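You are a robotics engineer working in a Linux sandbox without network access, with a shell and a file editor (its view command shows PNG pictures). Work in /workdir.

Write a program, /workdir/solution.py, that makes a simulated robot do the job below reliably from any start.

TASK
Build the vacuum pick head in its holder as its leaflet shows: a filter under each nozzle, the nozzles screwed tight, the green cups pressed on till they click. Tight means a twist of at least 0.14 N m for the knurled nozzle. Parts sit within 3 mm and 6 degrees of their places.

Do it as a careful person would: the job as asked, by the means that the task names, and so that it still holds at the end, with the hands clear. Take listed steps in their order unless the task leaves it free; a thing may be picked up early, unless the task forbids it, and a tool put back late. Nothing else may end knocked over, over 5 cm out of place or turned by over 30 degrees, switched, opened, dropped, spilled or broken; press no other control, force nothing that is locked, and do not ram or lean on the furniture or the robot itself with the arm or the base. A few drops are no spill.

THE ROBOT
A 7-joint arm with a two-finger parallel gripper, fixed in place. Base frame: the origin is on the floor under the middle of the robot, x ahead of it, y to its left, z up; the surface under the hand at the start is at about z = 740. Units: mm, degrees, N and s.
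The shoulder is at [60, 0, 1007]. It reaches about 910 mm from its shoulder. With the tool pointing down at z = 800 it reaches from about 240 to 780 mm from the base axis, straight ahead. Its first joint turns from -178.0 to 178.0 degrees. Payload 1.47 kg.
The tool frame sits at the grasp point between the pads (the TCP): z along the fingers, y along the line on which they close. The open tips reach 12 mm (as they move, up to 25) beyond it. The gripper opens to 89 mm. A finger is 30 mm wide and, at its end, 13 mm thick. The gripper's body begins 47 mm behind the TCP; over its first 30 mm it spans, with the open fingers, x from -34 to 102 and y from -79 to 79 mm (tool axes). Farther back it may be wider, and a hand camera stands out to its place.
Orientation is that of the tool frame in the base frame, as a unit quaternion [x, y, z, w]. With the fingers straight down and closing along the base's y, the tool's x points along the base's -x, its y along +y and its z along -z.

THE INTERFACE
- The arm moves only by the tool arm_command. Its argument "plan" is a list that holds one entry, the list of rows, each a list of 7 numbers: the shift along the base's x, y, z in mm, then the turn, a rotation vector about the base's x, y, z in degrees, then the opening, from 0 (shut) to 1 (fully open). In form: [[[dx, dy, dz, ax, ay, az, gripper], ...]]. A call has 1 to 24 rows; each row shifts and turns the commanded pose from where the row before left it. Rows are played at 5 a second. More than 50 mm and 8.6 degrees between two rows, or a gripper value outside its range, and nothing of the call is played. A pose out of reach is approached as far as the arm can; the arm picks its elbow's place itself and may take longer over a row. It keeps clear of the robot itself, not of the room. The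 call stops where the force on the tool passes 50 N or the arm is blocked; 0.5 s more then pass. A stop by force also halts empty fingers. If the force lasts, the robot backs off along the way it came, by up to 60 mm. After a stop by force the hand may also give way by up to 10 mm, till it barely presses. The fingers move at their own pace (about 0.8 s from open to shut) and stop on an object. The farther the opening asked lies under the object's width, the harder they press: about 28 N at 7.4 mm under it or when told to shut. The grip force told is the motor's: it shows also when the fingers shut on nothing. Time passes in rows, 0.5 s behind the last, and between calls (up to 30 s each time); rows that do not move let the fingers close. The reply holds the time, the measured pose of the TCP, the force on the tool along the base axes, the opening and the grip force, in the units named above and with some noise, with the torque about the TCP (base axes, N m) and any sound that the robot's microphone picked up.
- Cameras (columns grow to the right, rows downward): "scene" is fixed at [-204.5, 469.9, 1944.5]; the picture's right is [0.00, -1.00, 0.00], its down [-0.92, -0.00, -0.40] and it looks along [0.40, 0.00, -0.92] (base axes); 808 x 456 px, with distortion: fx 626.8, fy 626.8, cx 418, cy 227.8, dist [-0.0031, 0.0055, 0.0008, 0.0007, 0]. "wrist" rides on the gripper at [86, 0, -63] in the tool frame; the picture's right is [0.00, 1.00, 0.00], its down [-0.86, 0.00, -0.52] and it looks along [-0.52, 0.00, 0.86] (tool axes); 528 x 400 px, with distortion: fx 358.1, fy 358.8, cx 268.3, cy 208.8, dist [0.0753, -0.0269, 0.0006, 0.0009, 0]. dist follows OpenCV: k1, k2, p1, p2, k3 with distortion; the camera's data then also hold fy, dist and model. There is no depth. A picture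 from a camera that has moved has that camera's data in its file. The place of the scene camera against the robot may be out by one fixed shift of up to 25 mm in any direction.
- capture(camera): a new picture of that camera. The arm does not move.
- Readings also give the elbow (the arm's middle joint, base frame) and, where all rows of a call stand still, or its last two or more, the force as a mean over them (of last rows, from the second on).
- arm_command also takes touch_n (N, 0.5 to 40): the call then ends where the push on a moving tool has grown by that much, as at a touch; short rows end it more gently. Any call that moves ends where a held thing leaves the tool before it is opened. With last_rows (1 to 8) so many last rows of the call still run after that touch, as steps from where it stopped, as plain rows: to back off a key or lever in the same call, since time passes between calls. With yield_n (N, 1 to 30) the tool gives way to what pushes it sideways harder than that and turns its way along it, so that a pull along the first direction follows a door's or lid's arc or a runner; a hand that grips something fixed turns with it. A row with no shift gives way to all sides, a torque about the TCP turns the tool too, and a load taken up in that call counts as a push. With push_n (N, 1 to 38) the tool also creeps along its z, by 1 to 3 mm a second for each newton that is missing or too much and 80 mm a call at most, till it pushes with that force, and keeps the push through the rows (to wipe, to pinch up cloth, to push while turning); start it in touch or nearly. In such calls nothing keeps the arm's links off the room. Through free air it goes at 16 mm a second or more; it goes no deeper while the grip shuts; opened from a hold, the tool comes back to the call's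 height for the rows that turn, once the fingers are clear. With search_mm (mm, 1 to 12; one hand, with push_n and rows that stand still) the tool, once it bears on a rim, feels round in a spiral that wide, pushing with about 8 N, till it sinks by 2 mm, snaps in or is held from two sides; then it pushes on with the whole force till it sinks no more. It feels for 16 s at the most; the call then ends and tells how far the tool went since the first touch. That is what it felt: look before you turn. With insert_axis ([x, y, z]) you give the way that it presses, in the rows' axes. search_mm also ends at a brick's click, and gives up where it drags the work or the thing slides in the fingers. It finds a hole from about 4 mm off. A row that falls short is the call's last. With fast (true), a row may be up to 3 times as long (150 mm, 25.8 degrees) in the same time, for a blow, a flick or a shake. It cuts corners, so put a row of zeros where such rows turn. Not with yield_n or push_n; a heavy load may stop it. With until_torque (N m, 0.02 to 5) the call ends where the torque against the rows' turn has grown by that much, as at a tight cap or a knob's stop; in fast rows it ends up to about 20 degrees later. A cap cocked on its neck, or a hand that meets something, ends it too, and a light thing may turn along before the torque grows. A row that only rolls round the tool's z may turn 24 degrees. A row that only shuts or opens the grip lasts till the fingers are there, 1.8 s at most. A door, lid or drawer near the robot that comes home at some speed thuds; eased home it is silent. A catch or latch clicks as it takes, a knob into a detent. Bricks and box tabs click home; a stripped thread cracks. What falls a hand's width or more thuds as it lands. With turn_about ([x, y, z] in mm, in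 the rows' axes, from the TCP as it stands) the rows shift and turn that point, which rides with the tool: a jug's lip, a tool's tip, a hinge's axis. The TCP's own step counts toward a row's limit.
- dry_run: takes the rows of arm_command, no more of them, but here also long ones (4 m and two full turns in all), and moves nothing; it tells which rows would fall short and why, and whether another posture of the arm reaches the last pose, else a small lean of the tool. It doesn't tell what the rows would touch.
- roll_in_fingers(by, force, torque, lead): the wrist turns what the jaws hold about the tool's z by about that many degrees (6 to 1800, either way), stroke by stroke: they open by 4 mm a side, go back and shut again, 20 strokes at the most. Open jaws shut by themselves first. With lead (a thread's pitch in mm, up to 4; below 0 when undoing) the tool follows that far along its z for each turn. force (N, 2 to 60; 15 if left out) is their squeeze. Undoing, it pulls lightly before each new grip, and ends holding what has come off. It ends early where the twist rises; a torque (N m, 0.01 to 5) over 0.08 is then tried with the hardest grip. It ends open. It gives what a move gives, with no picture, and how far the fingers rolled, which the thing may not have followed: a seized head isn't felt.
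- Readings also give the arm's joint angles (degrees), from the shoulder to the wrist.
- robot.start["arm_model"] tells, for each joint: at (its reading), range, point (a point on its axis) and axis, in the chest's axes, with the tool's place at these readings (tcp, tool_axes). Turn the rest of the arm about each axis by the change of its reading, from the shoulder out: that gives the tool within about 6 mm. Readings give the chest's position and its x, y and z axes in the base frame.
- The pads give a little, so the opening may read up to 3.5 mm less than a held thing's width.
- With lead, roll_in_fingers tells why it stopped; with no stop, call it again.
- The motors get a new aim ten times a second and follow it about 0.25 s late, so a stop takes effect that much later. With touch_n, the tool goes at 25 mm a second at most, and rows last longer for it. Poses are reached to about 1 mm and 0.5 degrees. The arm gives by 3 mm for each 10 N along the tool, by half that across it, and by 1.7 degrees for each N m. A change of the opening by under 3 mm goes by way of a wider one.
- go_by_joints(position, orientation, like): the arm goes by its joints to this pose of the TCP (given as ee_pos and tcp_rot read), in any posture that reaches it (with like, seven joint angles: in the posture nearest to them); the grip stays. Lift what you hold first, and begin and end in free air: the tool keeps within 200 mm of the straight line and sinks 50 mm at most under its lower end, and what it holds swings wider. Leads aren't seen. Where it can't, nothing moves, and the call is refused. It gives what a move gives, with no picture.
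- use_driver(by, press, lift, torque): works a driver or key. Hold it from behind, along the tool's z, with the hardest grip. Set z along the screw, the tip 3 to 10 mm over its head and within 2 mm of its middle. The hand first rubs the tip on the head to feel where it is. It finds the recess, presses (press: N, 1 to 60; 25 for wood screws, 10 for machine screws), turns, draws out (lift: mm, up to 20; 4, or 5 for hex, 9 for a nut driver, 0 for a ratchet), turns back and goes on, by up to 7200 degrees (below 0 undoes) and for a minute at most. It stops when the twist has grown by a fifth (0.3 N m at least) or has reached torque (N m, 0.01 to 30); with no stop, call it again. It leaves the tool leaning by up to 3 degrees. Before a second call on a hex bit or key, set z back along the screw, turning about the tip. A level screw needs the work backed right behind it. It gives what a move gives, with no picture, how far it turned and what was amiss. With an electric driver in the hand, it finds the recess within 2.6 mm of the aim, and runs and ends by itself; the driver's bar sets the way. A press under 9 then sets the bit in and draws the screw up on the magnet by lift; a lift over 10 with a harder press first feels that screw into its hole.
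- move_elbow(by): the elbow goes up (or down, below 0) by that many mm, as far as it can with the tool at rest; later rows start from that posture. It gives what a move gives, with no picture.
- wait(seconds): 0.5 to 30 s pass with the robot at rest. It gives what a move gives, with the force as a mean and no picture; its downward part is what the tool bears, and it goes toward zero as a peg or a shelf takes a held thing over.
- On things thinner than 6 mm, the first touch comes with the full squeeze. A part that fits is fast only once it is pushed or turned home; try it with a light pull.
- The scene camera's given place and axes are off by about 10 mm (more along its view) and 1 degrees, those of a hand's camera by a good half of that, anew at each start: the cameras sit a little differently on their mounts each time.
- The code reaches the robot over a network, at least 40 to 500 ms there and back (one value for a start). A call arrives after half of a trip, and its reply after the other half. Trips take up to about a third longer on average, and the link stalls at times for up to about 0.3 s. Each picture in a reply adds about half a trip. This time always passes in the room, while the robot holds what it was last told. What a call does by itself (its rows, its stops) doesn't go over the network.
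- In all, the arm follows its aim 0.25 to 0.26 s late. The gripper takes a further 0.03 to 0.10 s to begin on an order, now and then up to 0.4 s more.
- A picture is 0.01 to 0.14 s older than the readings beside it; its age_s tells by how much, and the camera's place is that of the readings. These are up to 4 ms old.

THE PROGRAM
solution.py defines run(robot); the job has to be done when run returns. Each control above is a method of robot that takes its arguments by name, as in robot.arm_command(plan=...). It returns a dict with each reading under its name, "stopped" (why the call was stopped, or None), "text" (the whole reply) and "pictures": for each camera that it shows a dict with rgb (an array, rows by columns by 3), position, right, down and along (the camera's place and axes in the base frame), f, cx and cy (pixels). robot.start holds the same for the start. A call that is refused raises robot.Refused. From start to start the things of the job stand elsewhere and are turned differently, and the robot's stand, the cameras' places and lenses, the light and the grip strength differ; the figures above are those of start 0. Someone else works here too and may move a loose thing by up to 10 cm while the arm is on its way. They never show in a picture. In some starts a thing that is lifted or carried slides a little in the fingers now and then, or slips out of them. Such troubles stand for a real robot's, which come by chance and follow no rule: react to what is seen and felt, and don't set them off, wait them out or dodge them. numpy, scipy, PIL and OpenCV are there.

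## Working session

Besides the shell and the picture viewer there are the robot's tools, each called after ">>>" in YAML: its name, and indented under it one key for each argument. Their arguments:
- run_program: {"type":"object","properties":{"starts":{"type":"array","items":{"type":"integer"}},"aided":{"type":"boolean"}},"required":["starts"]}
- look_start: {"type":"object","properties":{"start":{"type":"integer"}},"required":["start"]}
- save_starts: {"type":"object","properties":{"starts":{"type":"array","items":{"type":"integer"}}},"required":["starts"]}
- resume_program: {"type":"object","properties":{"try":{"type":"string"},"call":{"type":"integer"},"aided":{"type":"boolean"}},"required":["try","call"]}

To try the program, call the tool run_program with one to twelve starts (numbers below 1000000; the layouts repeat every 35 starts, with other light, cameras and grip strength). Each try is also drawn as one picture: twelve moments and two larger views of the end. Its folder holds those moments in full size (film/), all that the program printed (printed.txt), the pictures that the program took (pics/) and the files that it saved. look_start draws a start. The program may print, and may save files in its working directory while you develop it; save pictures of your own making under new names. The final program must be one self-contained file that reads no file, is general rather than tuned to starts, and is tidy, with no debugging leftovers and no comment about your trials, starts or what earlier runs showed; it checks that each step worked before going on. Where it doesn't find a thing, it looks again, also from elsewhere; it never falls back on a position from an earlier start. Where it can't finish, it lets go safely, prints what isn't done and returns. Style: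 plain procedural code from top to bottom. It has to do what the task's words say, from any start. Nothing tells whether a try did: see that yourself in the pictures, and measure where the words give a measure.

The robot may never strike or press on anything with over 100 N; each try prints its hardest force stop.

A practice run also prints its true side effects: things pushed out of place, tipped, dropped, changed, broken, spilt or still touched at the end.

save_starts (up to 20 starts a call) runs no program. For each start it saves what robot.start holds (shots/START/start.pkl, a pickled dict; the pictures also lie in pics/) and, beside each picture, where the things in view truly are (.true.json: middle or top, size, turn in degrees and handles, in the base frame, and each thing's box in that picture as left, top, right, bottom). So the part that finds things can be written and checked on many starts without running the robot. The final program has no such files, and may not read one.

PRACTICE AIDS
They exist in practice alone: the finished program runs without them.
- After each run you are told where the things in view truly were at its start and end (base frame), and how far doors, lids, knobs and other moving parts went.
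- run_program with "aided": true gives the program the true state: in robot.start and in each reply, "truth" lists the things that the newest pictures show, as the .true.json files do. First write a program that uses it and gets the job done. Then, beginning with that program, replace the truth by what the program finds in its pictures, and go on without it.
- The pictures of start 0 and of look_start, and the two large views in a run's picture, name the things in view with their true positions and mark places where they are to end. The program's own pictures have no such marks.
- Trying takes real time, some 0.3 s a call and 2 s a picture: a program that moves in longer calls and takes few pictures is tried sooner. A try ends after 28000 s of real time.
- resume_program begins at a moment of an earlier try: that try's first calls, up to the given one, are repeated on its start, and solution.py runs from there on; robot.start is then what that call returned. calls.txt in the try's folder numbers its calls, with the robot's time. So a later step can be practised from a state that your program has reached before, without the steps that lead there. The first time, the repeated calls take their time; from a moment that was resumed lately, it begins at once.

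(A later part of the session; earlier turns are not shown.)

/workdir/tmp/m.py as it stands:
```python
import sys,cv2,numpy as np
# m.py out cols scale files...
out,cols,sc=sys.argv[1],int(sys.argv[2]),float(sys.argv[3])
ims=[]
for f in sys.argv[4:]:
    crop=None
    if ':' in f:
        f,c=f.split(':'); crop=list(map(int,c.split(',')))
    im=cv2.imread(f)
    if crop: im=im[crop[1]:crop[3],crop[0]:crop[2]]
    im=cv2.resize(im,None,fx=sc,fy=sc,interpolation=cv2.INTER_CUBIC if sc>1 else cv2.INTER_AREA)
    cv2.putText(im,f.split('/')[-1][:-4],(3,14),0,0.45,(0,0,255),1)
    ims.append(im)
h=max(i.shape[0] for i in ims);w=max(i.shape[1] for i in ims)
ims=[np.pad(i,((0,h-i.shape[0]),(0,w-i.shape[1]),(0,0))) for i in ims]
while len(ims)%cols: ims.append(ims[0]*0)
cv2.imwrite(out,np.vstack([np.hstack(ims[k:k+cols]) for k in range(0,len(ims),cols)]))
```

View /workdir/tmp/a.png

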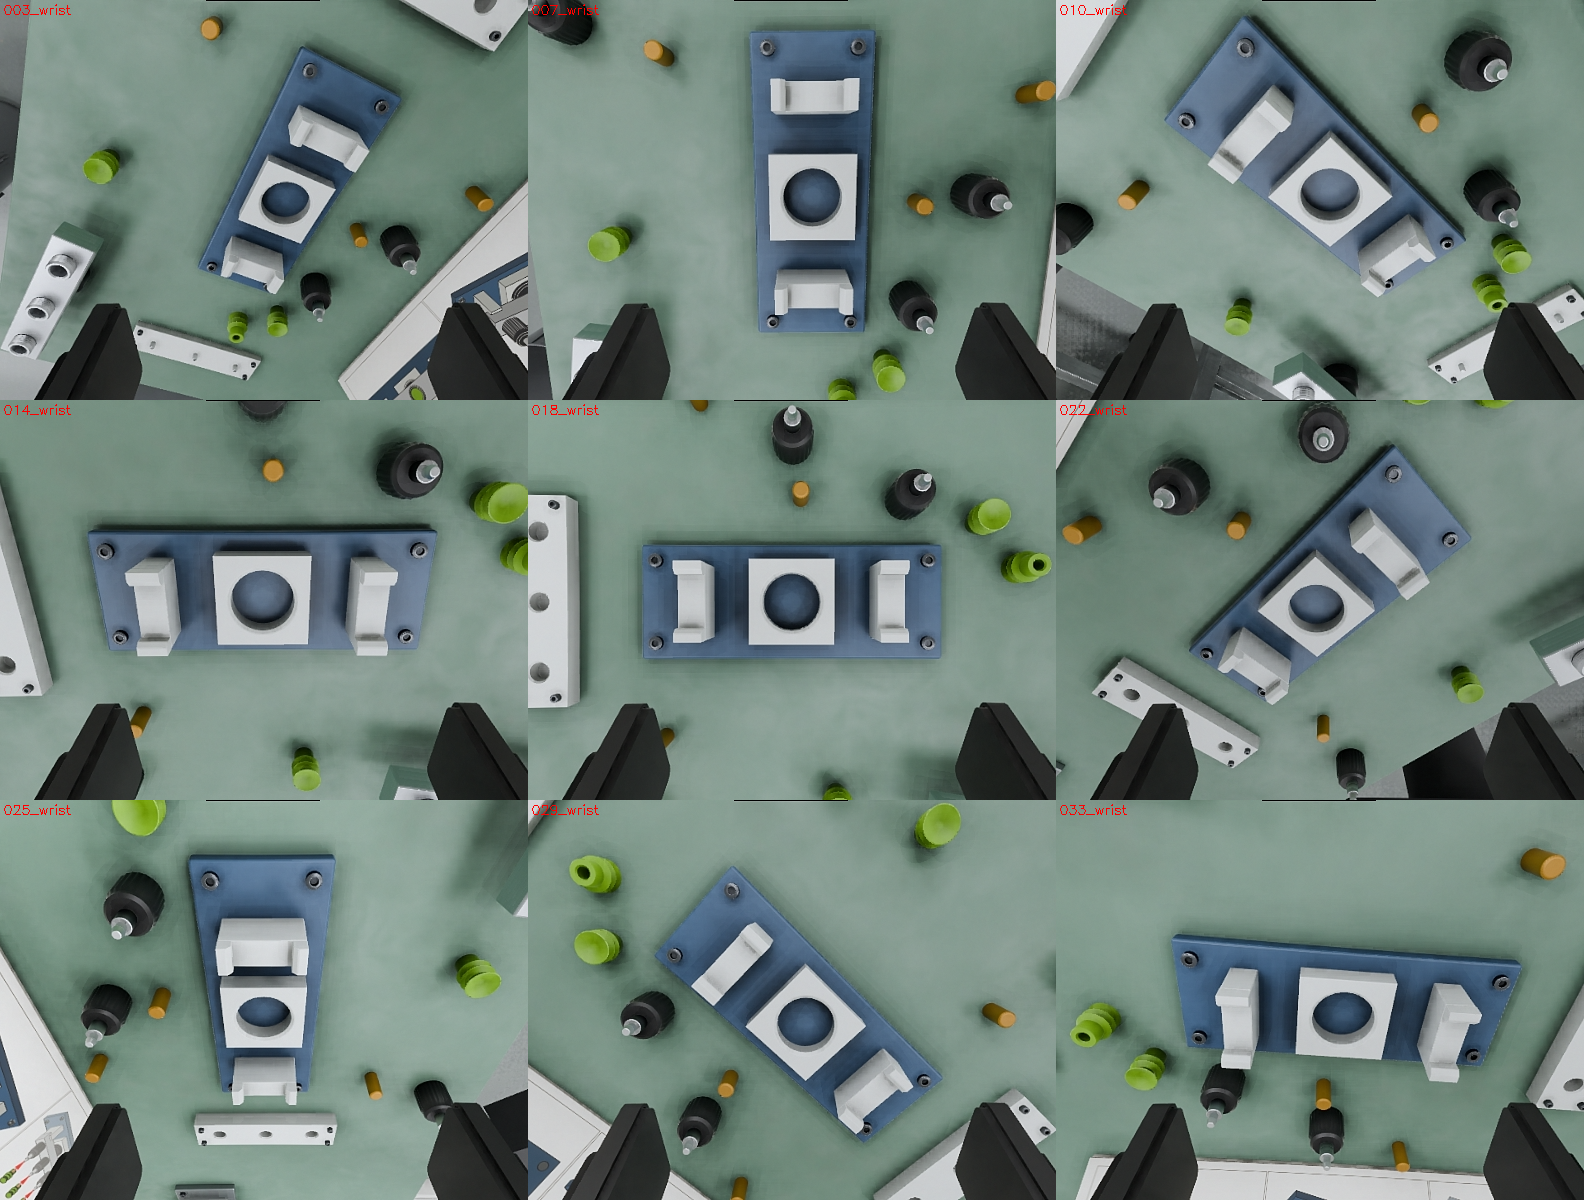

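View /workdir/tmp/b.png

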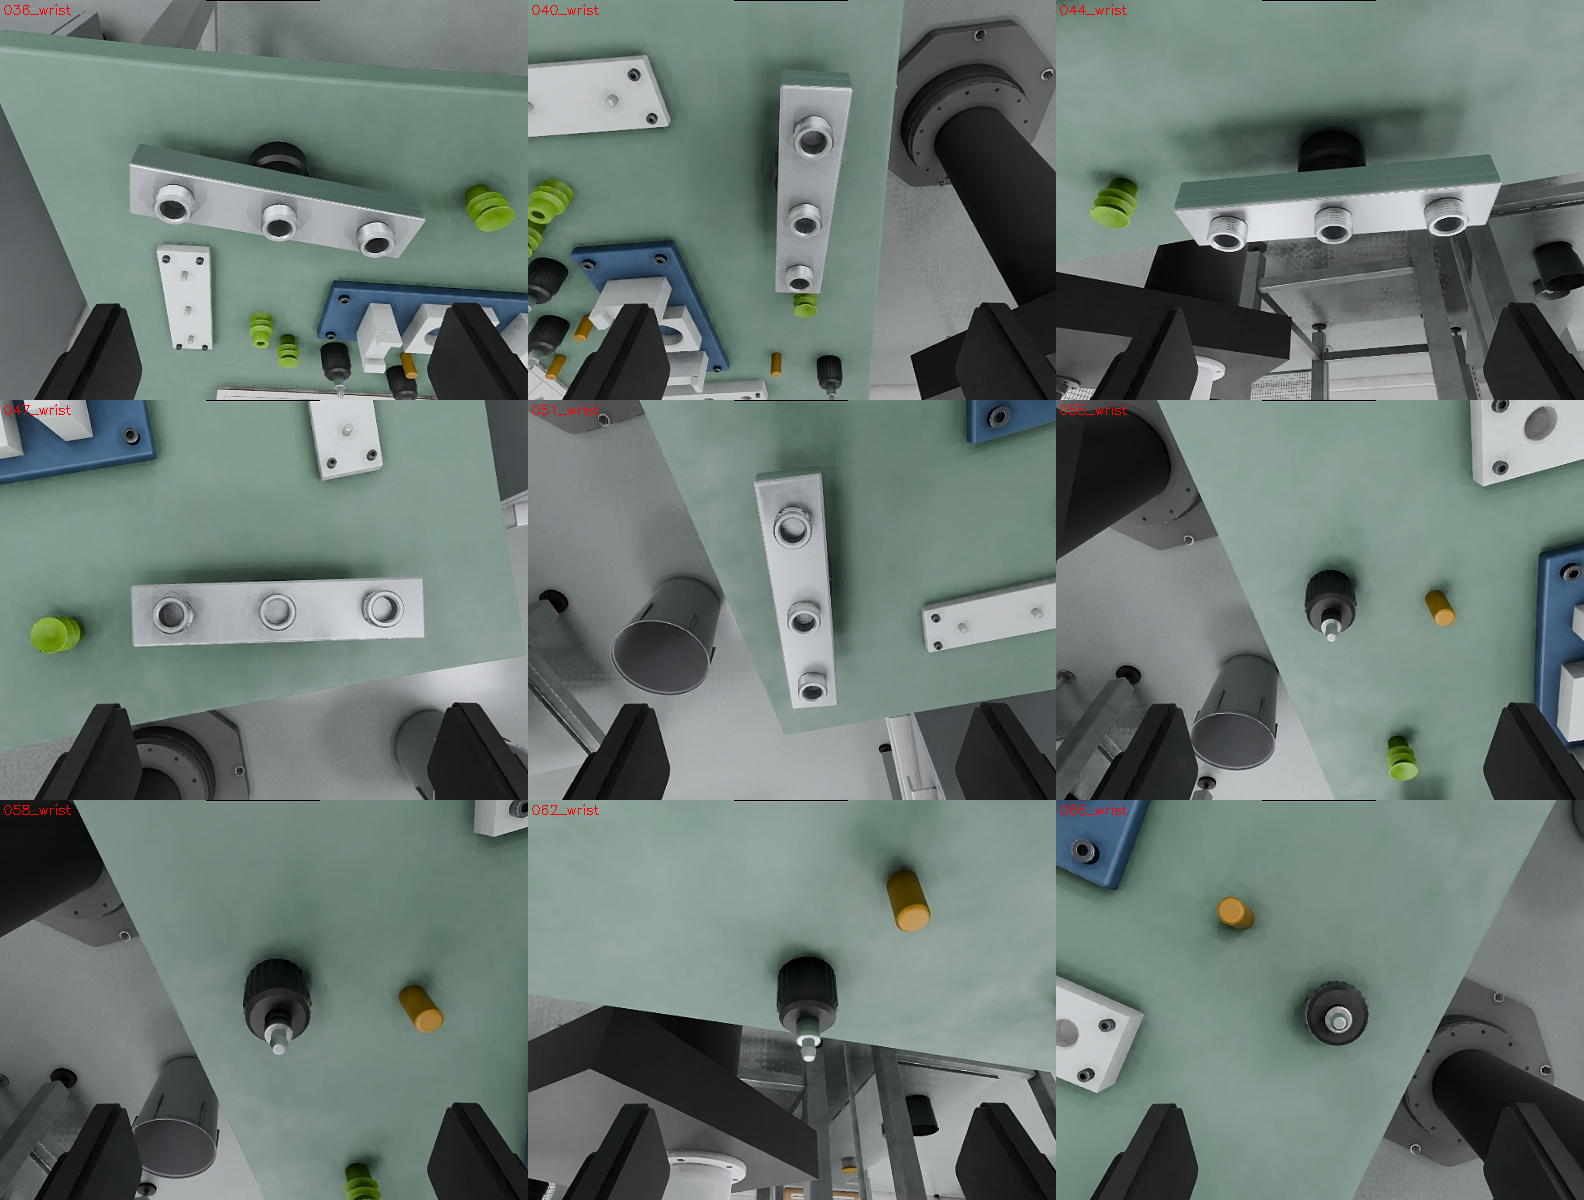

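View /workdir/tmp/c.png

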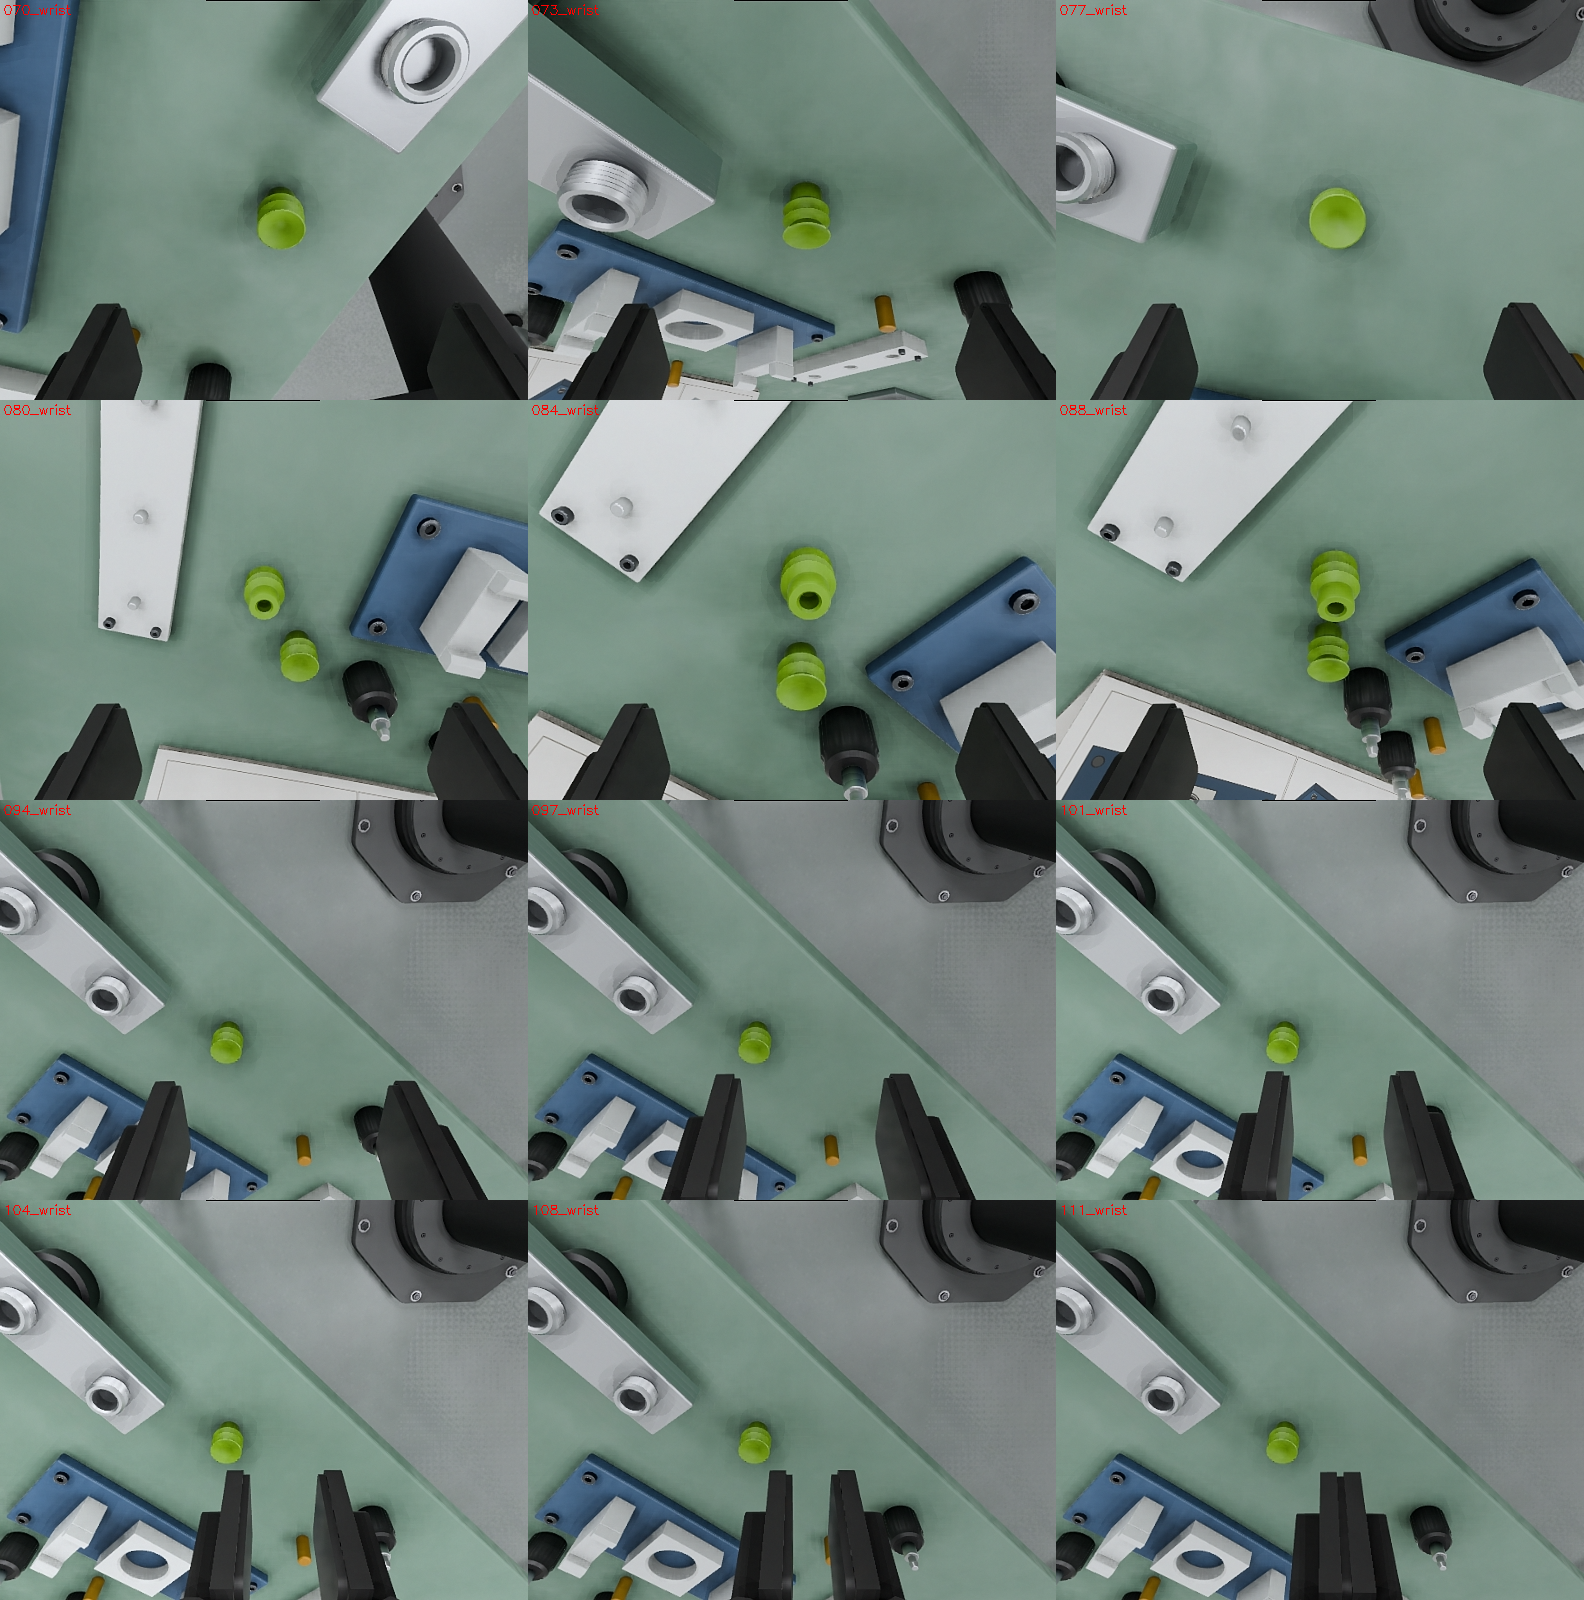

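```bash
cd /workdir; cat > tmp/geo.py <<'E'
import numpy as np, cv2, pickle
from scipy.spatial.transform import Rotation as Rot
from scipy.optimize import least_squares
from scipy.ndimage import map_coordinates
def mkview(pic):
    A=np.array([pic['right'],pic['down'],pic['along']],float)
    u,_,vt=np.linalg.svd(A); A=u@vt
    return dict(rgb=pic['rgb'],A=A,pos=np.array(pic['position'],float),f=np.array([pic['f'],pic.get('fy',pic['f'])]),c=np.array([pic['cx'],pic['cy']]),k=np.array(pic.get('dist',np.zeros(5)),float))
def campose(v,cal):
    return v['pos']+v['A'].T@cal[:3], Rot.from_rotvec(cal[3:6],degrees=True).as_matrix()@v['A']
def project(v,P,cal):
    o,A=campose(v,cal)
    q=(P-o)@A.T; x=q[...,0]/q[...,2]; y=q[...,1]/q[...,2]; r=x*x+y*y
    k1,k2,p1,p2,k3=v['k']; s=1+r*(k1+r*(k2+r*k3))
    return np.stack([x*s+2*p1*x*y+p2*(r+2*x*x), y*s+p1*(r+2*y*y)+2*p2*x*y],-1)*v['f']+v['c']
def rays(v,px,cal):
    o,A=campose(v,cal)
    K=np.array([[v['f'][0],0,v['c'][0]],[0,v['f'][1],v['c'][1]],[0,0,1]])
    n=cv2.undistortPoints(np.array(px,float).reshape(-1,1,2),K,v['k']).reshape(-1,2)
    return o,np.c_[n,np.ones(len(n))]@A
def onplane(v,px,z,cal):
    o,d=rays(v,px,cal); return o+d*((z-o[2])/d[:,2])[:,None]
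def loadlog(p):
    L=pickle.load(open(p,'rb'))
    out=[]
    for tag,cam,r,last in L:
        v=mkview(r['pictures'][cam]); v['tag']=tag; v['last']=last; v['cam']=cam; out.append(v)
    return out
E
cat > tmp/c1.py <<'E'
import sys; sys.path.insert(0,'tmp')
from geo import *
L=pickle.load(open('runs/005_start10/log.pkl','rb'))
print({k:v for k,v in L[0][2]['pictures']['wrist'].items() if k!='rgb'})
V=loadlog('runs/005_start10/log.pkl')
for v in V[:12]:
    R=Rot.from_quat(v['last']['tcp_rot']); print(R.inv().apply(v['pos']-v['last']['ee_pos']).round(2), R.inv().apply(v['A'][2]).round(4),R.inv().apply(v['A'][0]).round(4))
H=V[:9]
def screws(p):
    x,y,yaw,a,b,z=p
    Q=np.array([[a,b,z],[a,-b,z],[-a,b,z],[-a,-b,z]])
    return Rot.from_euler('z',yaw,degrees=True).apply(Q)+[x,y,0]
obs={0:[(309,70),(381,106),(211,267)],1:[(767-528,47),(858-528,46),(773-528,322),(849-528,322)],2:[(1245-1056,47),(1186-1056,120),(1447-1056,242)],
3:[(105,150.5),(419,150),(120,237),(405,236)],4:[(655-528,160),(928-528,160),(656-528,243),(927-528,243)],5:[(1394-1056,74),(1450-1056,139),(1207-1056,253)],
6:[(210,81),(314,80)],7:[(731-528,90),(674-528,156),(922-528,280)],8:[(1188-1056,159),(1501-1056,183),(1199-1056,238),(1473-1056,255)]}
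p0=np.r_[np.zeros(6),535,240,-45,100,30,754]
ass={}
for i,o in obs.items():
    pr=project(H[i],screws(p0[6:]),p0[:6])
    ass[i]=[np.argmin(np.linalg.norm(pr-q,axis=1)) for q in o]
def res(p):
    return np.concatenate([(project(H[i],screws(p[6:]),p[:6])[ass[i]]-o).ravel() for i,o in obs.items()])
s=least_squares(res,p0); print(s.x.round(2),res(s.x).std()); print(np.sqrt(np.diag(np.linalg.inv(s.jac.T@s.jac))).round(2)*0.5)
np.save('tmp/cal0.npy',s.x)
E
python3 tmp/c1.py; python3 tmp/m.py tmp/a.png 2 4 runs/005_start10/pics/025_wrist.png:170,90,370,310 runs/005_start10/pics/007_wrist.png:190,20,390,260 runs/005_start10/pics/033_wrist.png:280,140,480,300 runs/005_start10/pics/014_wrist.png:80,120,280,280
```

```text
{'position': array([ 388.5,  292.8, 1020.8]), 'right': array([ 3.376e-01,  9.413e-01, -4.000e-04]), 'down': array([ 0.8043, -0.2882,  0.5196]), 'along': array([ 0.489 , -0.1757, -0.8544]), 'f': 358.1, 'cx': 268.3, 'cy': 208.8, 'fy': 358.8, 'dist': array([ 0.0753, -0.0269,  0.0006,  0.0009,  0.    ]), 'model': 'radial', 'age_s': 0.111}
[ 86.42  -0.74 -62.8 ] [-0.5176  0.0028  0.8556] [ 0.0034  1.     -0.0012]
[ 85.48  -1.09 -62.7 ] [-5.174e-01 -2.000e-04  8.558e-01] [0.0012 1.     0.001 ]
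[ 85.68   0.1  -63.16] [-5.172e-01 -7.000e-04  8.558e-01] [5.0e-04 1.0e+00 1.1e-03]
[ 85.74   0.22 -62.97] [-5.165e-01 -1.000e-04  8.563e-01] [2.e-04 1.e+00 2.e-04]
[ 86.19   0.55 -62.74] [-0.5192 -0.0021  0.8546] [4.0e-04 1.0e+00 2.7e-03]
[ 85.68   0.33 -62.57] [-5.174e-01 -1.000e-04  8.557e-01] [0.0043 1.     0.0026]
[ 86.36   0.35 -63.44] [-0.5182  0.0027  0.8552] [ 0.0035  1.     -0.001 ]
[ 85.82  -0.17 -62.88] [-0.5181  0.0051  0.8553] [ 0.0061  1.     -0.0022]
[ 86.21  -0.29 -63.49] [-5.17e-01  8.00e-04  8.56e-01] [-6.0e-04  1.0e+00 -1.3e-03]
[ 86.72  -0.3  -63.12] [-0.5165  0.0036  0.8563] [ 0.0019  1.     -0.003 ]
[ 86.75   0.41 -63.32] [-5.181e-01  1.000e-04  8.553e-01] [8.e-04 1.e+00 3.e-04]
[ 85.89   0.26 -62.66] [-0.5188 -0.0027  0.8549] [-0.0019  1.      0.002 ]
[-5.7500e+00 -4.8800e+00  1.7100e+00  6.9000e-01 -2.4000e-01 -3.0000e-01
  5.3364e+02  2.5081e+02 -4.5000e+01  9.8620e+01  2.9870e+01  7.5190e+02] 0.5511213039975462
[0.76  0.67  2.45  0.135 0.16  0.305 0.085 0.115 0.32  0.945 0.29  0.335]
```

View /workdir/tmp/a.png

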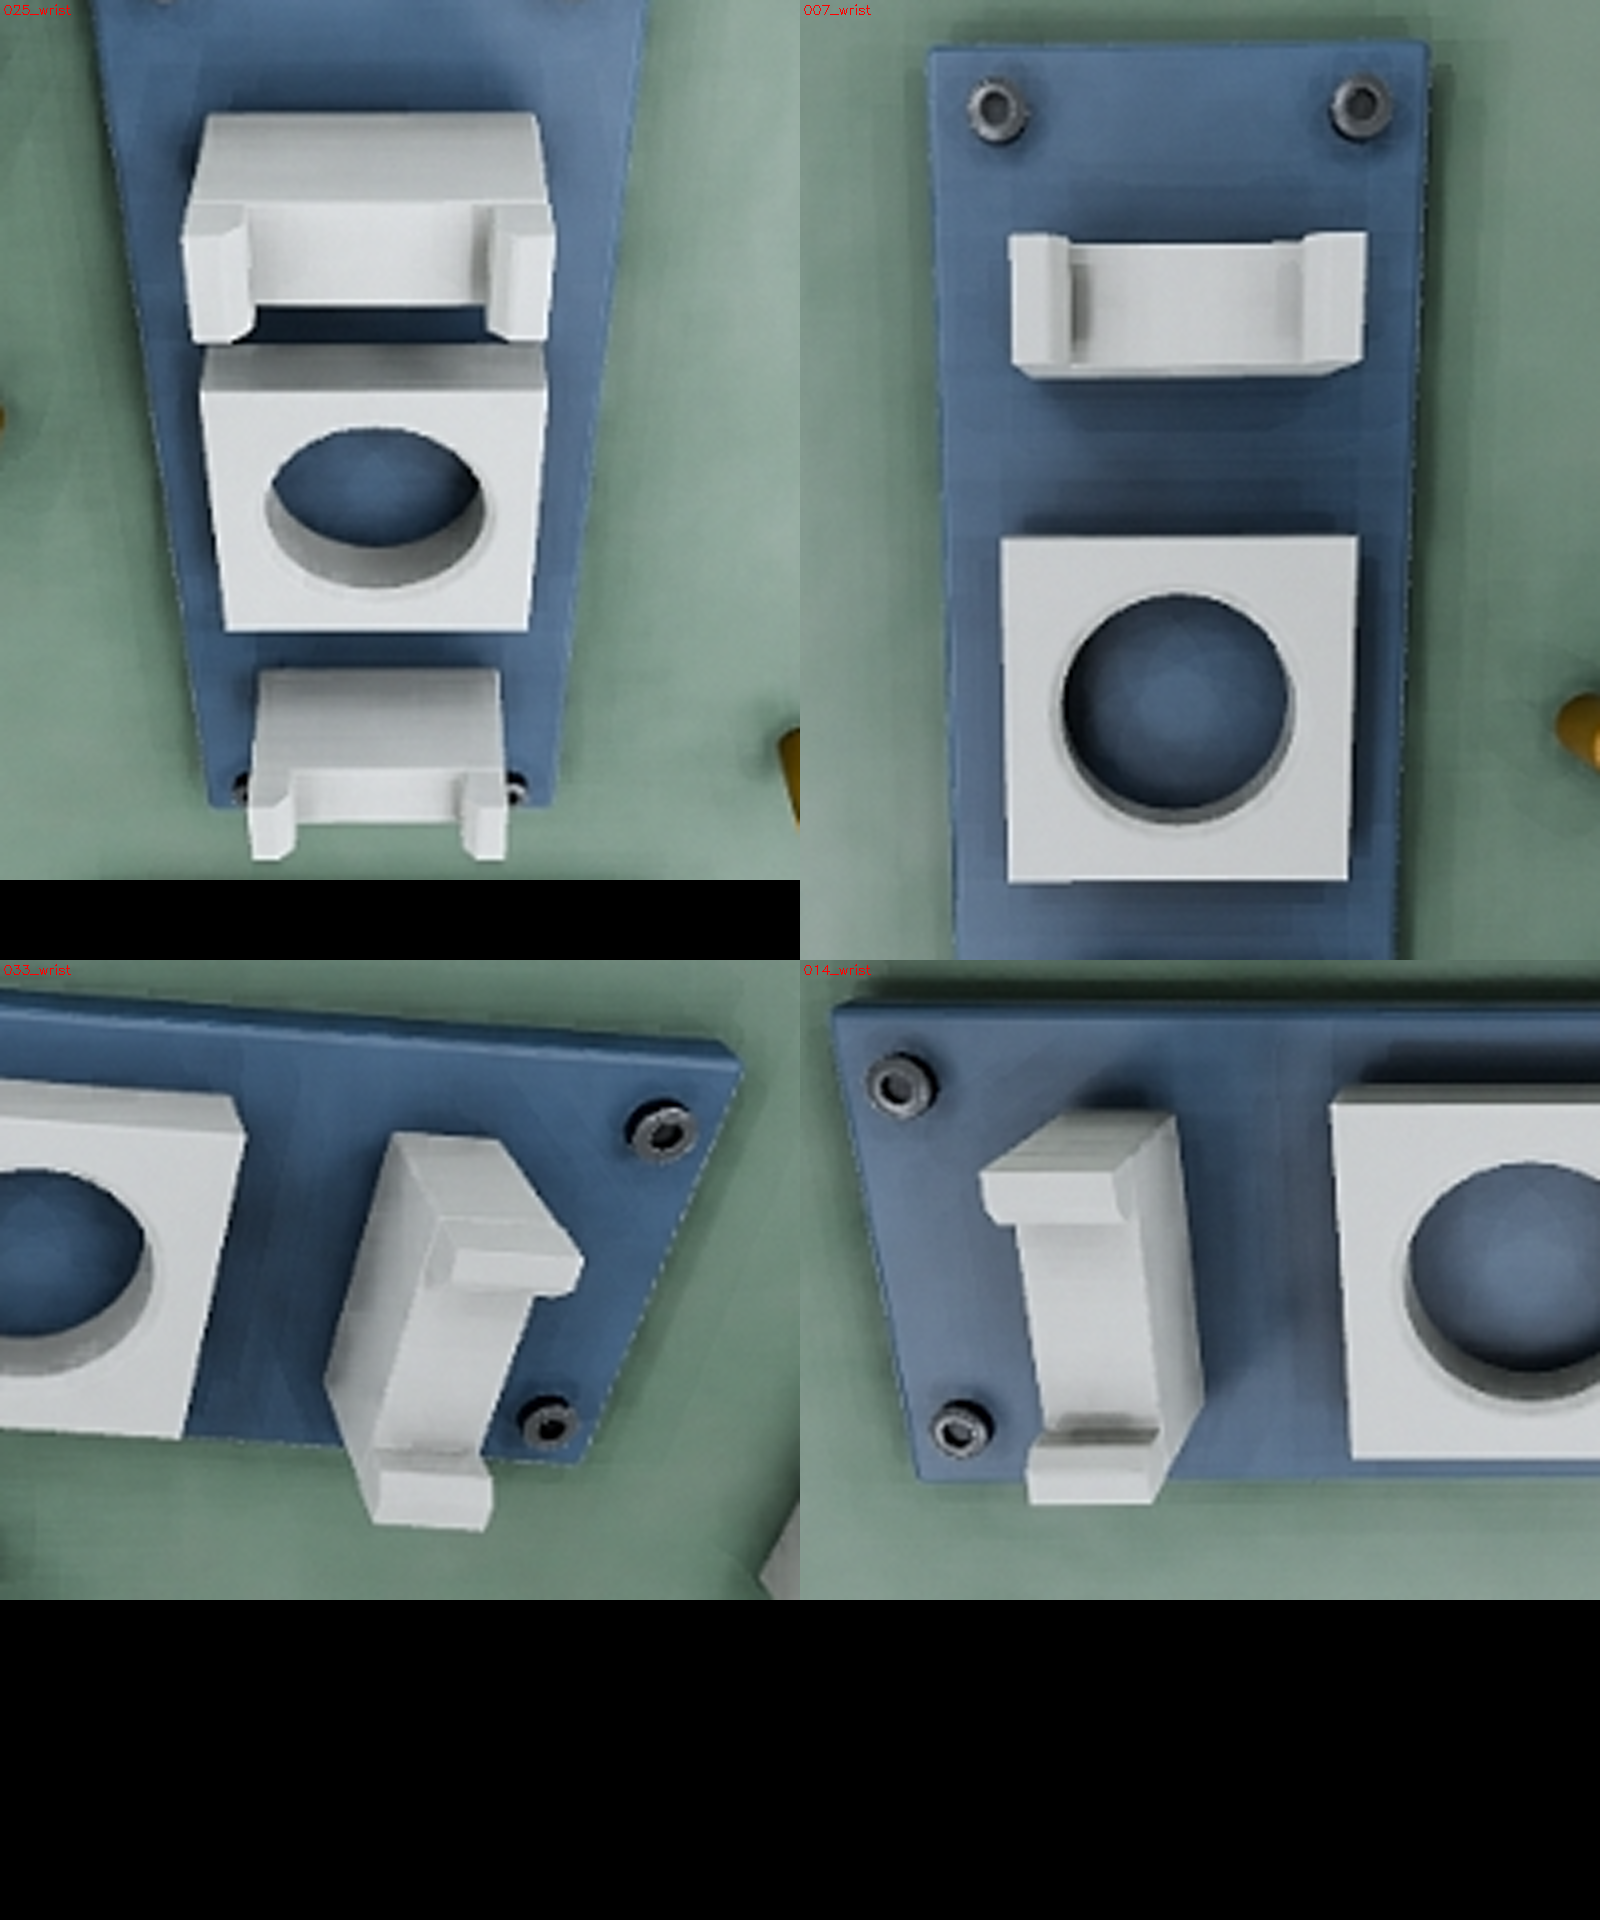

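```bash
cd /workdir; cat > tmp/c2.py <<'E'
import sys; sys.path.insert(0,'tmp')
from geo import *
V=loadlog('runs/005_start10/log.pkl')
H=V[:9]
names='pl pw pz s sz hr hz sx st sw z1 ci z2'.split()
d0=np.array([110,42,10,30,22,20.5,20,65,9,26,40,17,48.])
def boxes(d):
    pl,pw,pz,s,sz,hr,hz,sx,st,sw,z1,ci,z2=d
    B=[([-pl,-pw,0],[pl,pw,pz]),([-s,-s,pz],[s,s,sz])]
    for k in(-1,1):
        B+=[([k*sx-st,-sw,pz],[k*sx+st,sw,z1]),([k*sx-st,-sw,z1],[k*sx+st,-ci,z2]),([k*sx-st,ci,z1],[k*sx+st,sw,z2])]
    return np.array(B,float)
def samples(d):
    B=boxes(d); P=[];T=[];N1=[];N2=[];ID=[]; I=np.eye(3)
    B0=boxes(d0)
    for b,(lo,hi) in enumerate(B):
        for ax in range(3):
            a1,a2=(ax+1)%3,(ax+2)%3
            n=max(2,int((B0[b,1,ax]-B0[b,0,ax])/3))
            for s1 in(0,1):
                for s2 in (0,1):
                    for t in np.linspace(0,1,n+2)[1:-1]:
                        p=np.zeros(3); p[ax]=lo[ax]+t*(hi[ax]-lo[ax]); p[a1]=B[b,s1,a1]; p[a2]=B[b,s2,a2]
                        P.append(p);T.append(I[ax]);N1.append(I[a1]*(2*s1-1));N2.append(I[a2]*(2*s2-1));ID.append(b)
    for a in np.linspace(0,2*np.pi,40,endpoint=False):
        u=np.array([np.cos(a),np.sin(a),0]); t=np.array([-u[1],u[0],0])
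        P.append(u*d[5]+[0,0,d[6]]);T.append(t);N1.append(-u);N2.append(np.array([0,0,1.]));ID.append(99)
        P.append(u*d[5]+[0,0,d[2]]);T.append(t);N1.append(-u);N2.append(np.array([0,0,-1.]));ID.append(98)
    return [np.array(x) for x in(P,T,N1,N2,ID)]
def hits(o,P,B,tmax=np.inf):
    D=P-o
    t0=(B[None,:,0]-o)/D[:,None]; t1=(B[None,:,1]-o)/D[:,None]
    a=np.minimum(t0,t1).max(2); b=np.maximum(t0,t1).min(2)
    return (a<b)&(a<tmax)
def world(P,p): return Rot.from_euler('z',p[2],degrees=True).apply(P)+[p[0],p[1],p[3]]
def measure(v,cal,pose,d,rng):
    P,T,N1,N2,ID=samples(d); B=boxes(d)
    o=Rot.from_euler('z',-pose[2],degrees=True).apply(campose(v,cal)[0]-[pose[0],pose[1],pose[3]])
    f1=((o-P)*N1).sum(1); f2=((o-P)*N2).sum(1)
    ok=(f1*f2<0)&(np.minimum(abs(f1),abs(f2))>8)
    out=N1+N2
    h=hits(o,P+out*1.0,B[1:]); 
    h[ID>90,0]=False
    ok&=~h.any(1)
    # hole: ray passes the opposite rim
    D=P-o
    for i,z in((98,d[6]),(99,d[2])):
        q=o+D*((z-o[2])/D[:,2])[:,None]; ok&=~((ID==i)&(np.hypot(q[:,0],q[:,1])>d[5]-0.7))
    idx=np.where(ok)[0]
    uv=project(v,world(P[idx],pose),cal); t=project(v,world(P[idx]+T[idx]*.1,pose),cal)-uv
    n=np.c_[-t[:,1],t[:,0]]; n/=np.linalg.norm(n,axis=1)[:,None]
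    n*=np.sign(((project(v,world(P[idx]+out[idx]*.1,pose),cal)-uv)*n).sum(1))[:,None]
    s=np.arange(-rng-1,rng+1.01,0.25)
    q=uv[:,None]+s[None,:,None]*n[:,None]
    im=v['rgb'].astype(np.float32)
    lum=cv2.GaussianBlur(im[...,0],(0,0),0.7); blue=cv2.GaussianBlur((im[...,2]-im[...,1])/(im.sum(2)+30)*600,(0,0),0.7)
    pr=np.where((ID[idx]==0)[:,None],map_coordinates(blue,[q[...,1],q[...,0]],order=3),map_coordinates(lum,[q[...,1],q[...,0]],order=3))
    g=pr[:,:-4]-pr[:,4:]; k=g.argmax(1); gm=g.max(1); kk=np.clip(k,1,g.shape[1]-2); r=np.arange(len(k))
    a,b,c=g[r,kk-1],g[r,kk],g[r,kk+1]
    off=s[2:-2][kk]+0.25*0.5*(a-c)/(a-2*b+c-1e-9)
    good=(gm>12)&(k==kk)&(uv>5).all(1)&(uv<[523,395]).all(1)
    return idx[good],(uv+off[:,None]*n)[good],n[good],ID[idx][good]
c=np.load('tmp/cal0.npy')
x=np.r_[c[:6],c[6:9],740,d0]
for rng in(7,5,3,2,2):
    M=[measure(v,x[:6],x[6:10],x[10:],rng) for v in H]
    def res(x):
        P=world(samples(x[10:])[0],x[6:10])
        return np.concatenate([((project(v,P[m[0]],x[:6])-m[1])*m[2]).sum(1) for v,m in zip(H,M)]+[[(x[9]-740)*0.3,(x[21]-17)*1]])
    s=least_squares(res,x,loss='cauchy',f_scale=0.4); x=s.x; r=res(x)
    print(rng,len(r),np.median(abs(r)).round(3),x[:10].round(2),dict(zip(names,x[10:].round(2).tolist())))
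print(np.sqrt(np.diag(np.linalg.inv(s.jac.T@s.jac))).round(2)*0.3)
np.save('tmp/cal1.npy',x)
P=world(samples(x[10:])[0],x[6:10]); ims=[]
for v,m in zip(H,M):
    r=((project(v,P[m[0]],x[:6])-m[1])*m[2]).sum(1); print([ (int(i),round(float(np.median(r[m[3]==i])),2)) for i in np.unique(m[3])])
    im=cv2.resize(v['rgb'][:,:,::-1],None,fx=2,fy=2,interpolation=cv2.INTER_CUBIC)
    for q,e in zip(project(v,P[m[0]],x[:6]),r): cv2.circle(im,tuple(np.round(q*2+.5).astype(int)),1,(0,0,255) if abs(e)>.5 else (0,255,255),-1)
    ims.append(im[:680,100:960])
cv2.imwrite('tmp/a.png',np.vstack([np.hstack([ims[1],ims[3]]),np.hstack([ims[6],ims[8]])]))
E
time python3 tmp/c2.py
```

```text
7 4084 0.258 [-5.0000e+00 -4.0600e+00 -1.3500e+00  5.5000e-01 -7.0000e-02 -2.4000e-01
  5.3343e+02  2.5080e+02 -4.4970e+01  7.4200e+02] {'pl': 110.17, 'pw': 41.91, 'pz': 7.95, 's': 30.04, 'sz': 22.97, 'hr': 21.05, 'hz': 21.42, 'sx': 66.43, 'st': 8.79, 'sw': 26.06, 'z1': 36.3, 'ci': 17.8, 'z2': 45.48}
5 4008 0.241 [-4.9500e+00 -4.0700e+00 -1.4700e+00  5.6000e-01 -6.0000e-02 -2.5000e-01
  5.3342e+02  2.5080e+02 -4.4980e+01  7.4201e+02] {'pl': 110.13, 'pw': 41.9, 'pz': 8.08, 's': 30.05, 'sz': 22.99, 'hr': 21.0, 'hz': 21.3, 'sx': 66.45, 'st': 8.79, 'sw': 26.08, 'z1': 36.31, 'ci': 17.73, 'z2': 45.47}
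3 4010 0.232 [-4.9900e+00 -3.9900e+00 -1.3800e+00  5.4000e-01 -7.0000e-02 -2.4000e-01
  5.3342e+02  2.5080e+02 -4.4960e+01  7.4203e+02] {'pl': 110.1, 'pw': 41.89, 'pz': 8.05, 's': 30.04, 'sz': 22.97, 'hr': 20.96, 'hz': 21.2, 'sx': 66.43, 'st': 8.79, 'sw': 26.07, 'z1': 36.28, 'ci': 17.72, 'z2': 45.43}
2 4031 0.234 [-5.0000e+00 -3.8900e+00 -1.2900e+00  5.2000e-01 -7.0000e-02 -2.4000e-01
  5.3343e+02  2.5080e+02 -4.4960e+01  7.4208e+02] {'pl': 110.09, 'pw': 41.89, 'pz': 7.95, 's': 30.05, 'sz': 22.88, 'hr': 20.92, 'hz': 21.11, 'sx': 66.4, 'st': 8.78, 'sw': 26.06, 'z1': 36.24, 'ci': 17.7, 'z2': 45.38}
2 4031 0.234 [-5.0000e+00 -3.8900e+00 -1.3000e+00  5.2000e-01 -8.0000e-02 -2.3000e-01
  5.3343e+02  2.5080e+02 -4.4960e+01  7.4208e+02] {'pl': 110.09, 'pw': 41.89, 'pz': 7.95, 's': 30.05, 'sz': 22.88, 'hr': 20.92, 'hz': 21.1, 'sx': 66.4, 'st': 8.78, 'sw': 26.06, 'z1': 36.24, 'ci': 17.7, 'z2': 45.38}
[0.09  0.09  0.375 0.018 0.018 0.042 0.012 0.018 0.045 0.102 0.162 0.06
 0.123 0.048 0.108 0.039 0.129 0.099 0.021 0.042 0.126 0.057 0.135]
[(0, 0.02), (1, 0.14), (2, 0.2), (3, -0.29), (4, 0.12), (5, 0.28), (6, 0.54), (7, 0.17), (98, 0.01), (99, -0.04)]
[(0, -0.18), (1, -0.01), (2, -0.31), (3, -0.08), (4, -0.24), (5, 0.06), (6, -0.09), (7, -0.2), (98, -0.08), (99, -0.45)]
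[(0, 0.52), (1, 0.19), (2, -0.12), (3, -0.27), (4, -0.48), (5, 0.31), (6, 0.41), (7, 1.47), (98, -0.07), (99, 0.09)]
[(0, 0.29), (1, -0.14), (2, 0.07), (3, 0.05), (4, 0.02), (5, 0.02), (6, 0.72), (7, 0.01), (98, -0.52), (99, 0.15)]
[(0, -0.1), (1, -0.16), (2, -0.06), (3, -0.31), (4, -0.17), (5, -0.04), (6, -0.36), (7, -0.23), (98, 0.09)]
[(0, 0.44), (1, 0.02), (2, 0.24), (3, -0.22), (4, 0.1), (5, -0.01), (6, -0.09), (7, -0.45), (98, 0.12), (99, -0.2)]
[(0, -0.14), (1, -0.13), (2, -0.27), (3, -0.37), (4, -0.15), (5, 0.31), (6, -0.26), (7, -0.02), (98, 0.37), (99, 0.14)]
[(0, -0.12), (1, -0.02), (2, 0.23), (3, 0.1), (4, -0.39), (5, -0.56), (6, -0.67), (7, -0.2), (98, 0.16), (99, -0.29)]
[(0, 0.07), (1, 0.04), (2, 0.23), (3, 0.13), (4, -0.29), (5, 0.06), (6, -0.69), (7, -0.22), (98, 0.3), (99, -0.07)]
real	0m14.607s
user	0m17.593s
sys	0m0.316s
```

View /workdir/tmp/a.png

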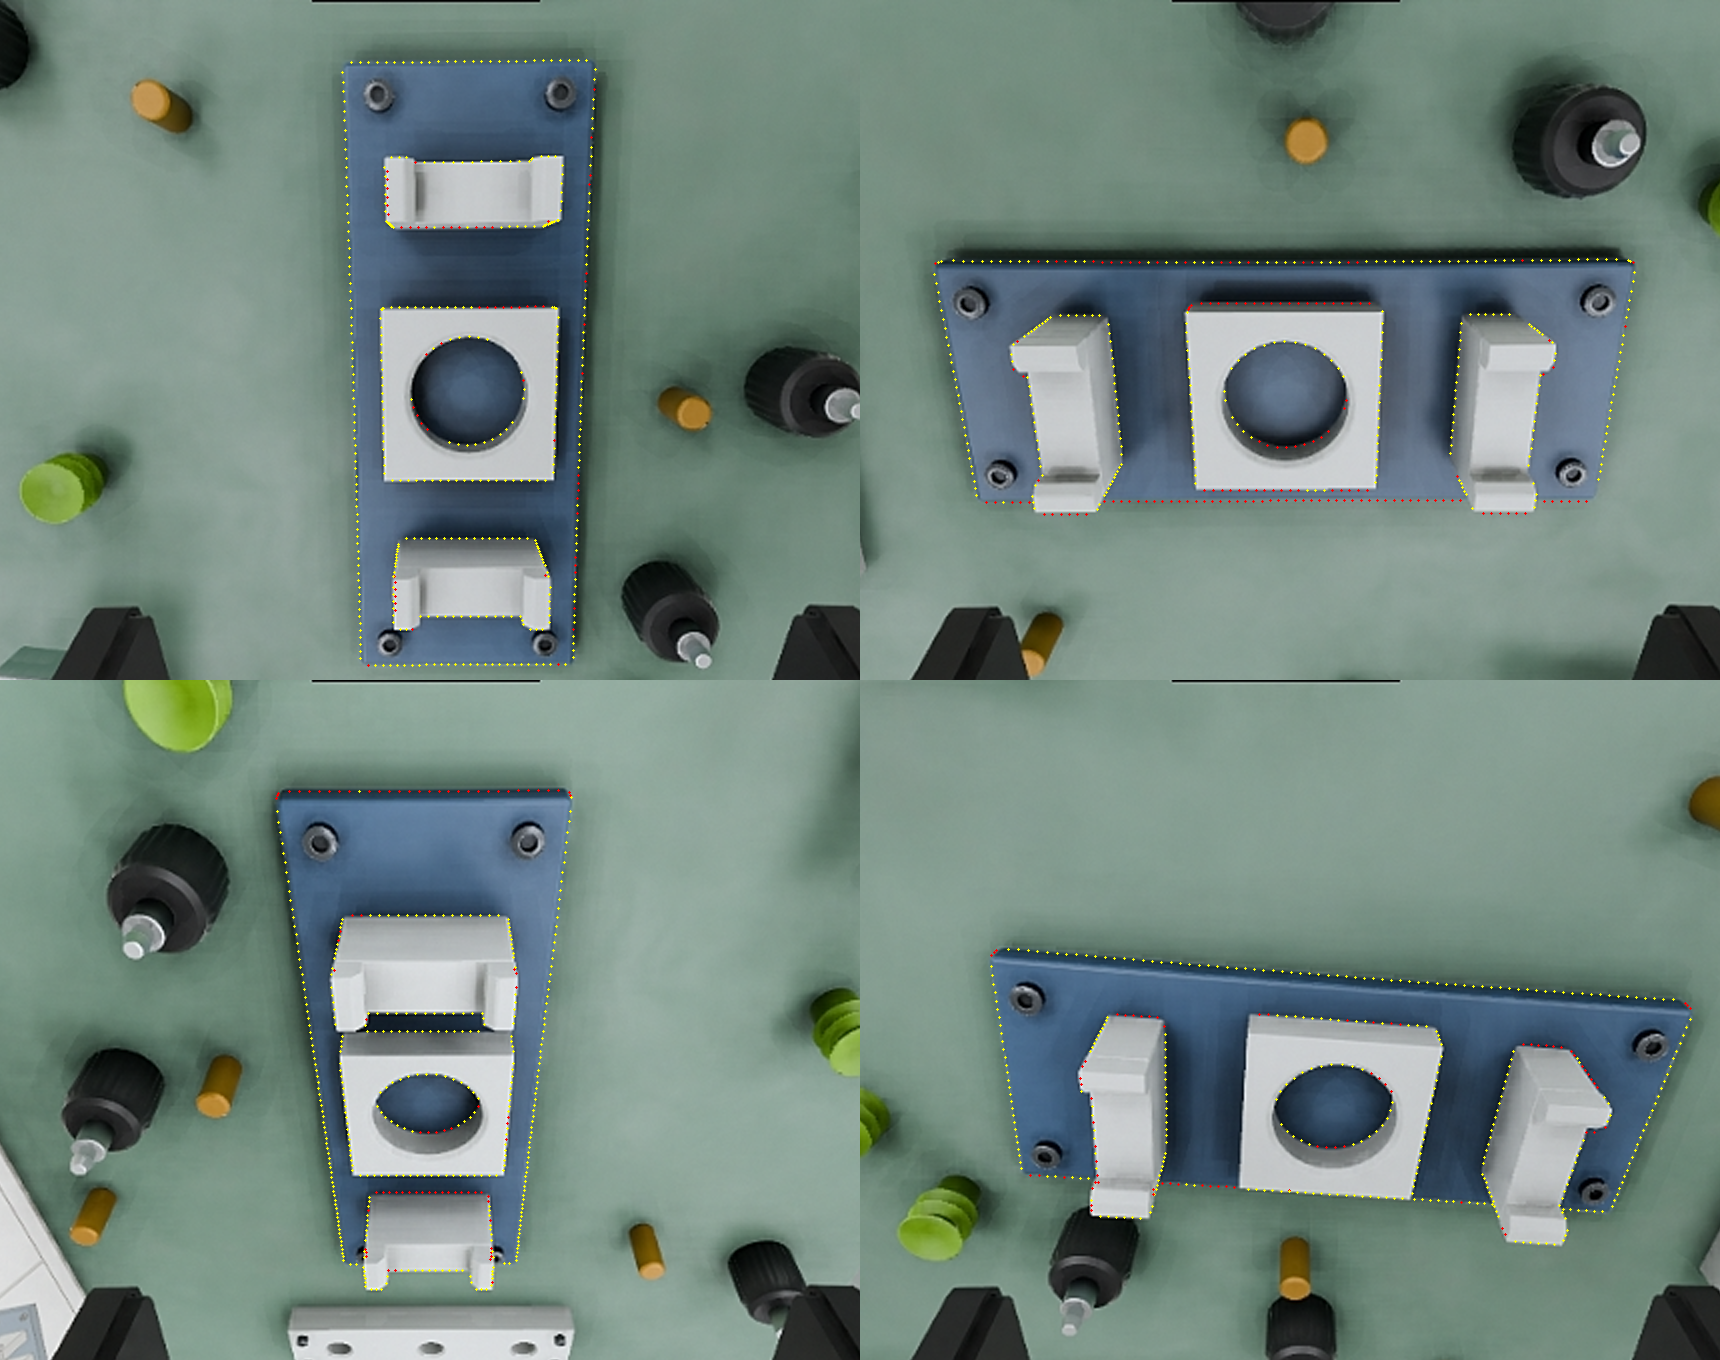

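```bash
cd /workdir; cat > tmp/c3.py <<'E'
import sys; sys.path.insert(0,'tmp')
from geo import *
V=loadlog('runs/005_start10/log.pkl'); cal=np.load('tmp/cal1.npy')[:6]
# side-on rectified views of round parts: resample on the vertical plane through the axis, facing the camera
def side(v,c,z0,z1,w,sc=14):
    o,_=campose(v,cal); d=np.array([c[0]-o[0],c[1]-o[1],0]); d/=np.linalg.norm(d); u=np.array([-d[1],d[0],0])
    a,b=np.meshgrid(np.arange(-w,w,1/sc),np.arange(z1,z0,-1/sc))
    P=np.array([c[0],c[1],0])+a[...,None]*u+b[...,None]*[0,0,1]
    q=project(v,P,cal).astype(np.float32)
    im=cv2.remap(v['rgb'][:,:,::-1],q[...,0],q[...,1],cv2.INTER_CUBIC)
    im=(255*(im/255.)**0.6).astype(np.uint8)
    for z in range(int(np.ceil(z0/5)*5),int(z1),5):
        y=int((z1-z)*sc); cv2.line(im,(0,y),(25,y),(0,0,255),1); cv2.putText(im,str(z-740),(27,y+4),0,.4,(0,0,255)); cv2.line(im,(w*sc-4,y),(w*sc+4,y),(0,0,255),1)
    for x in range(-w//5*5,w,5): cv2.line(im,((x+w)*sc,0),((x+w)*sc,im.shape[0]),(0,0,255) if x==0 else (255,0,0),1) if x==0 else cv2.line(im,((x+w)*sc,0),((x+w)*sc,20),(255,0,0),1)
    print('elev',np.degrees(np.arctan2(o[2]-760,np.hypot(*(o[:2]-c)))))
    return im
ims=[side(V[16],[337,219],720,805,22),side(V[19],[455,125],720,805,22),side(V[23],[670,150],720,805,22)]
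cv2.imwrite('tmp/a.png',np.hstack(ims))
def top(v,c,yaw,z,w,h,sc=8):
    a,b=np.meshgrid(np.arange(-w,w,1/sc),np.arange(-h,h,1/sc))
    P=Rot.from_euler('z',yaw,degrees=True).apply(np.stack([a,b,a*0],-1).reshape(-1,3)).reshape(*a.shape,3)+[c[0],c[1],z]
    q=project(v,P,cal).astype(np.float32)
    im=cv2.remap(v['rgb'][:,:,::-1],q[...,0],q[...,1],cv2.INTER_CUBIC)
    for x in range(-w,w,10): cv2.line(im,((x+w)*sc,0),((x+w)*sc,15),(0,0,255),1)
    for y in range(-h,h,5): cv2.line(im,(0,(y+h)*sc),(15,(y+h)*sc),(0,0,255),1)
    return im
cv2.imwrite('tmp/b.png',np.vstack([top(V[i],[544,21],126,z,90,20) for i,z in((9,790),(12,790),(9,798),(12,798))]))
E
python3 tmp/c3.py
```

```text
elev 39.168079273251216
elev 35.66665760828062
elev 44.8044372073726
```

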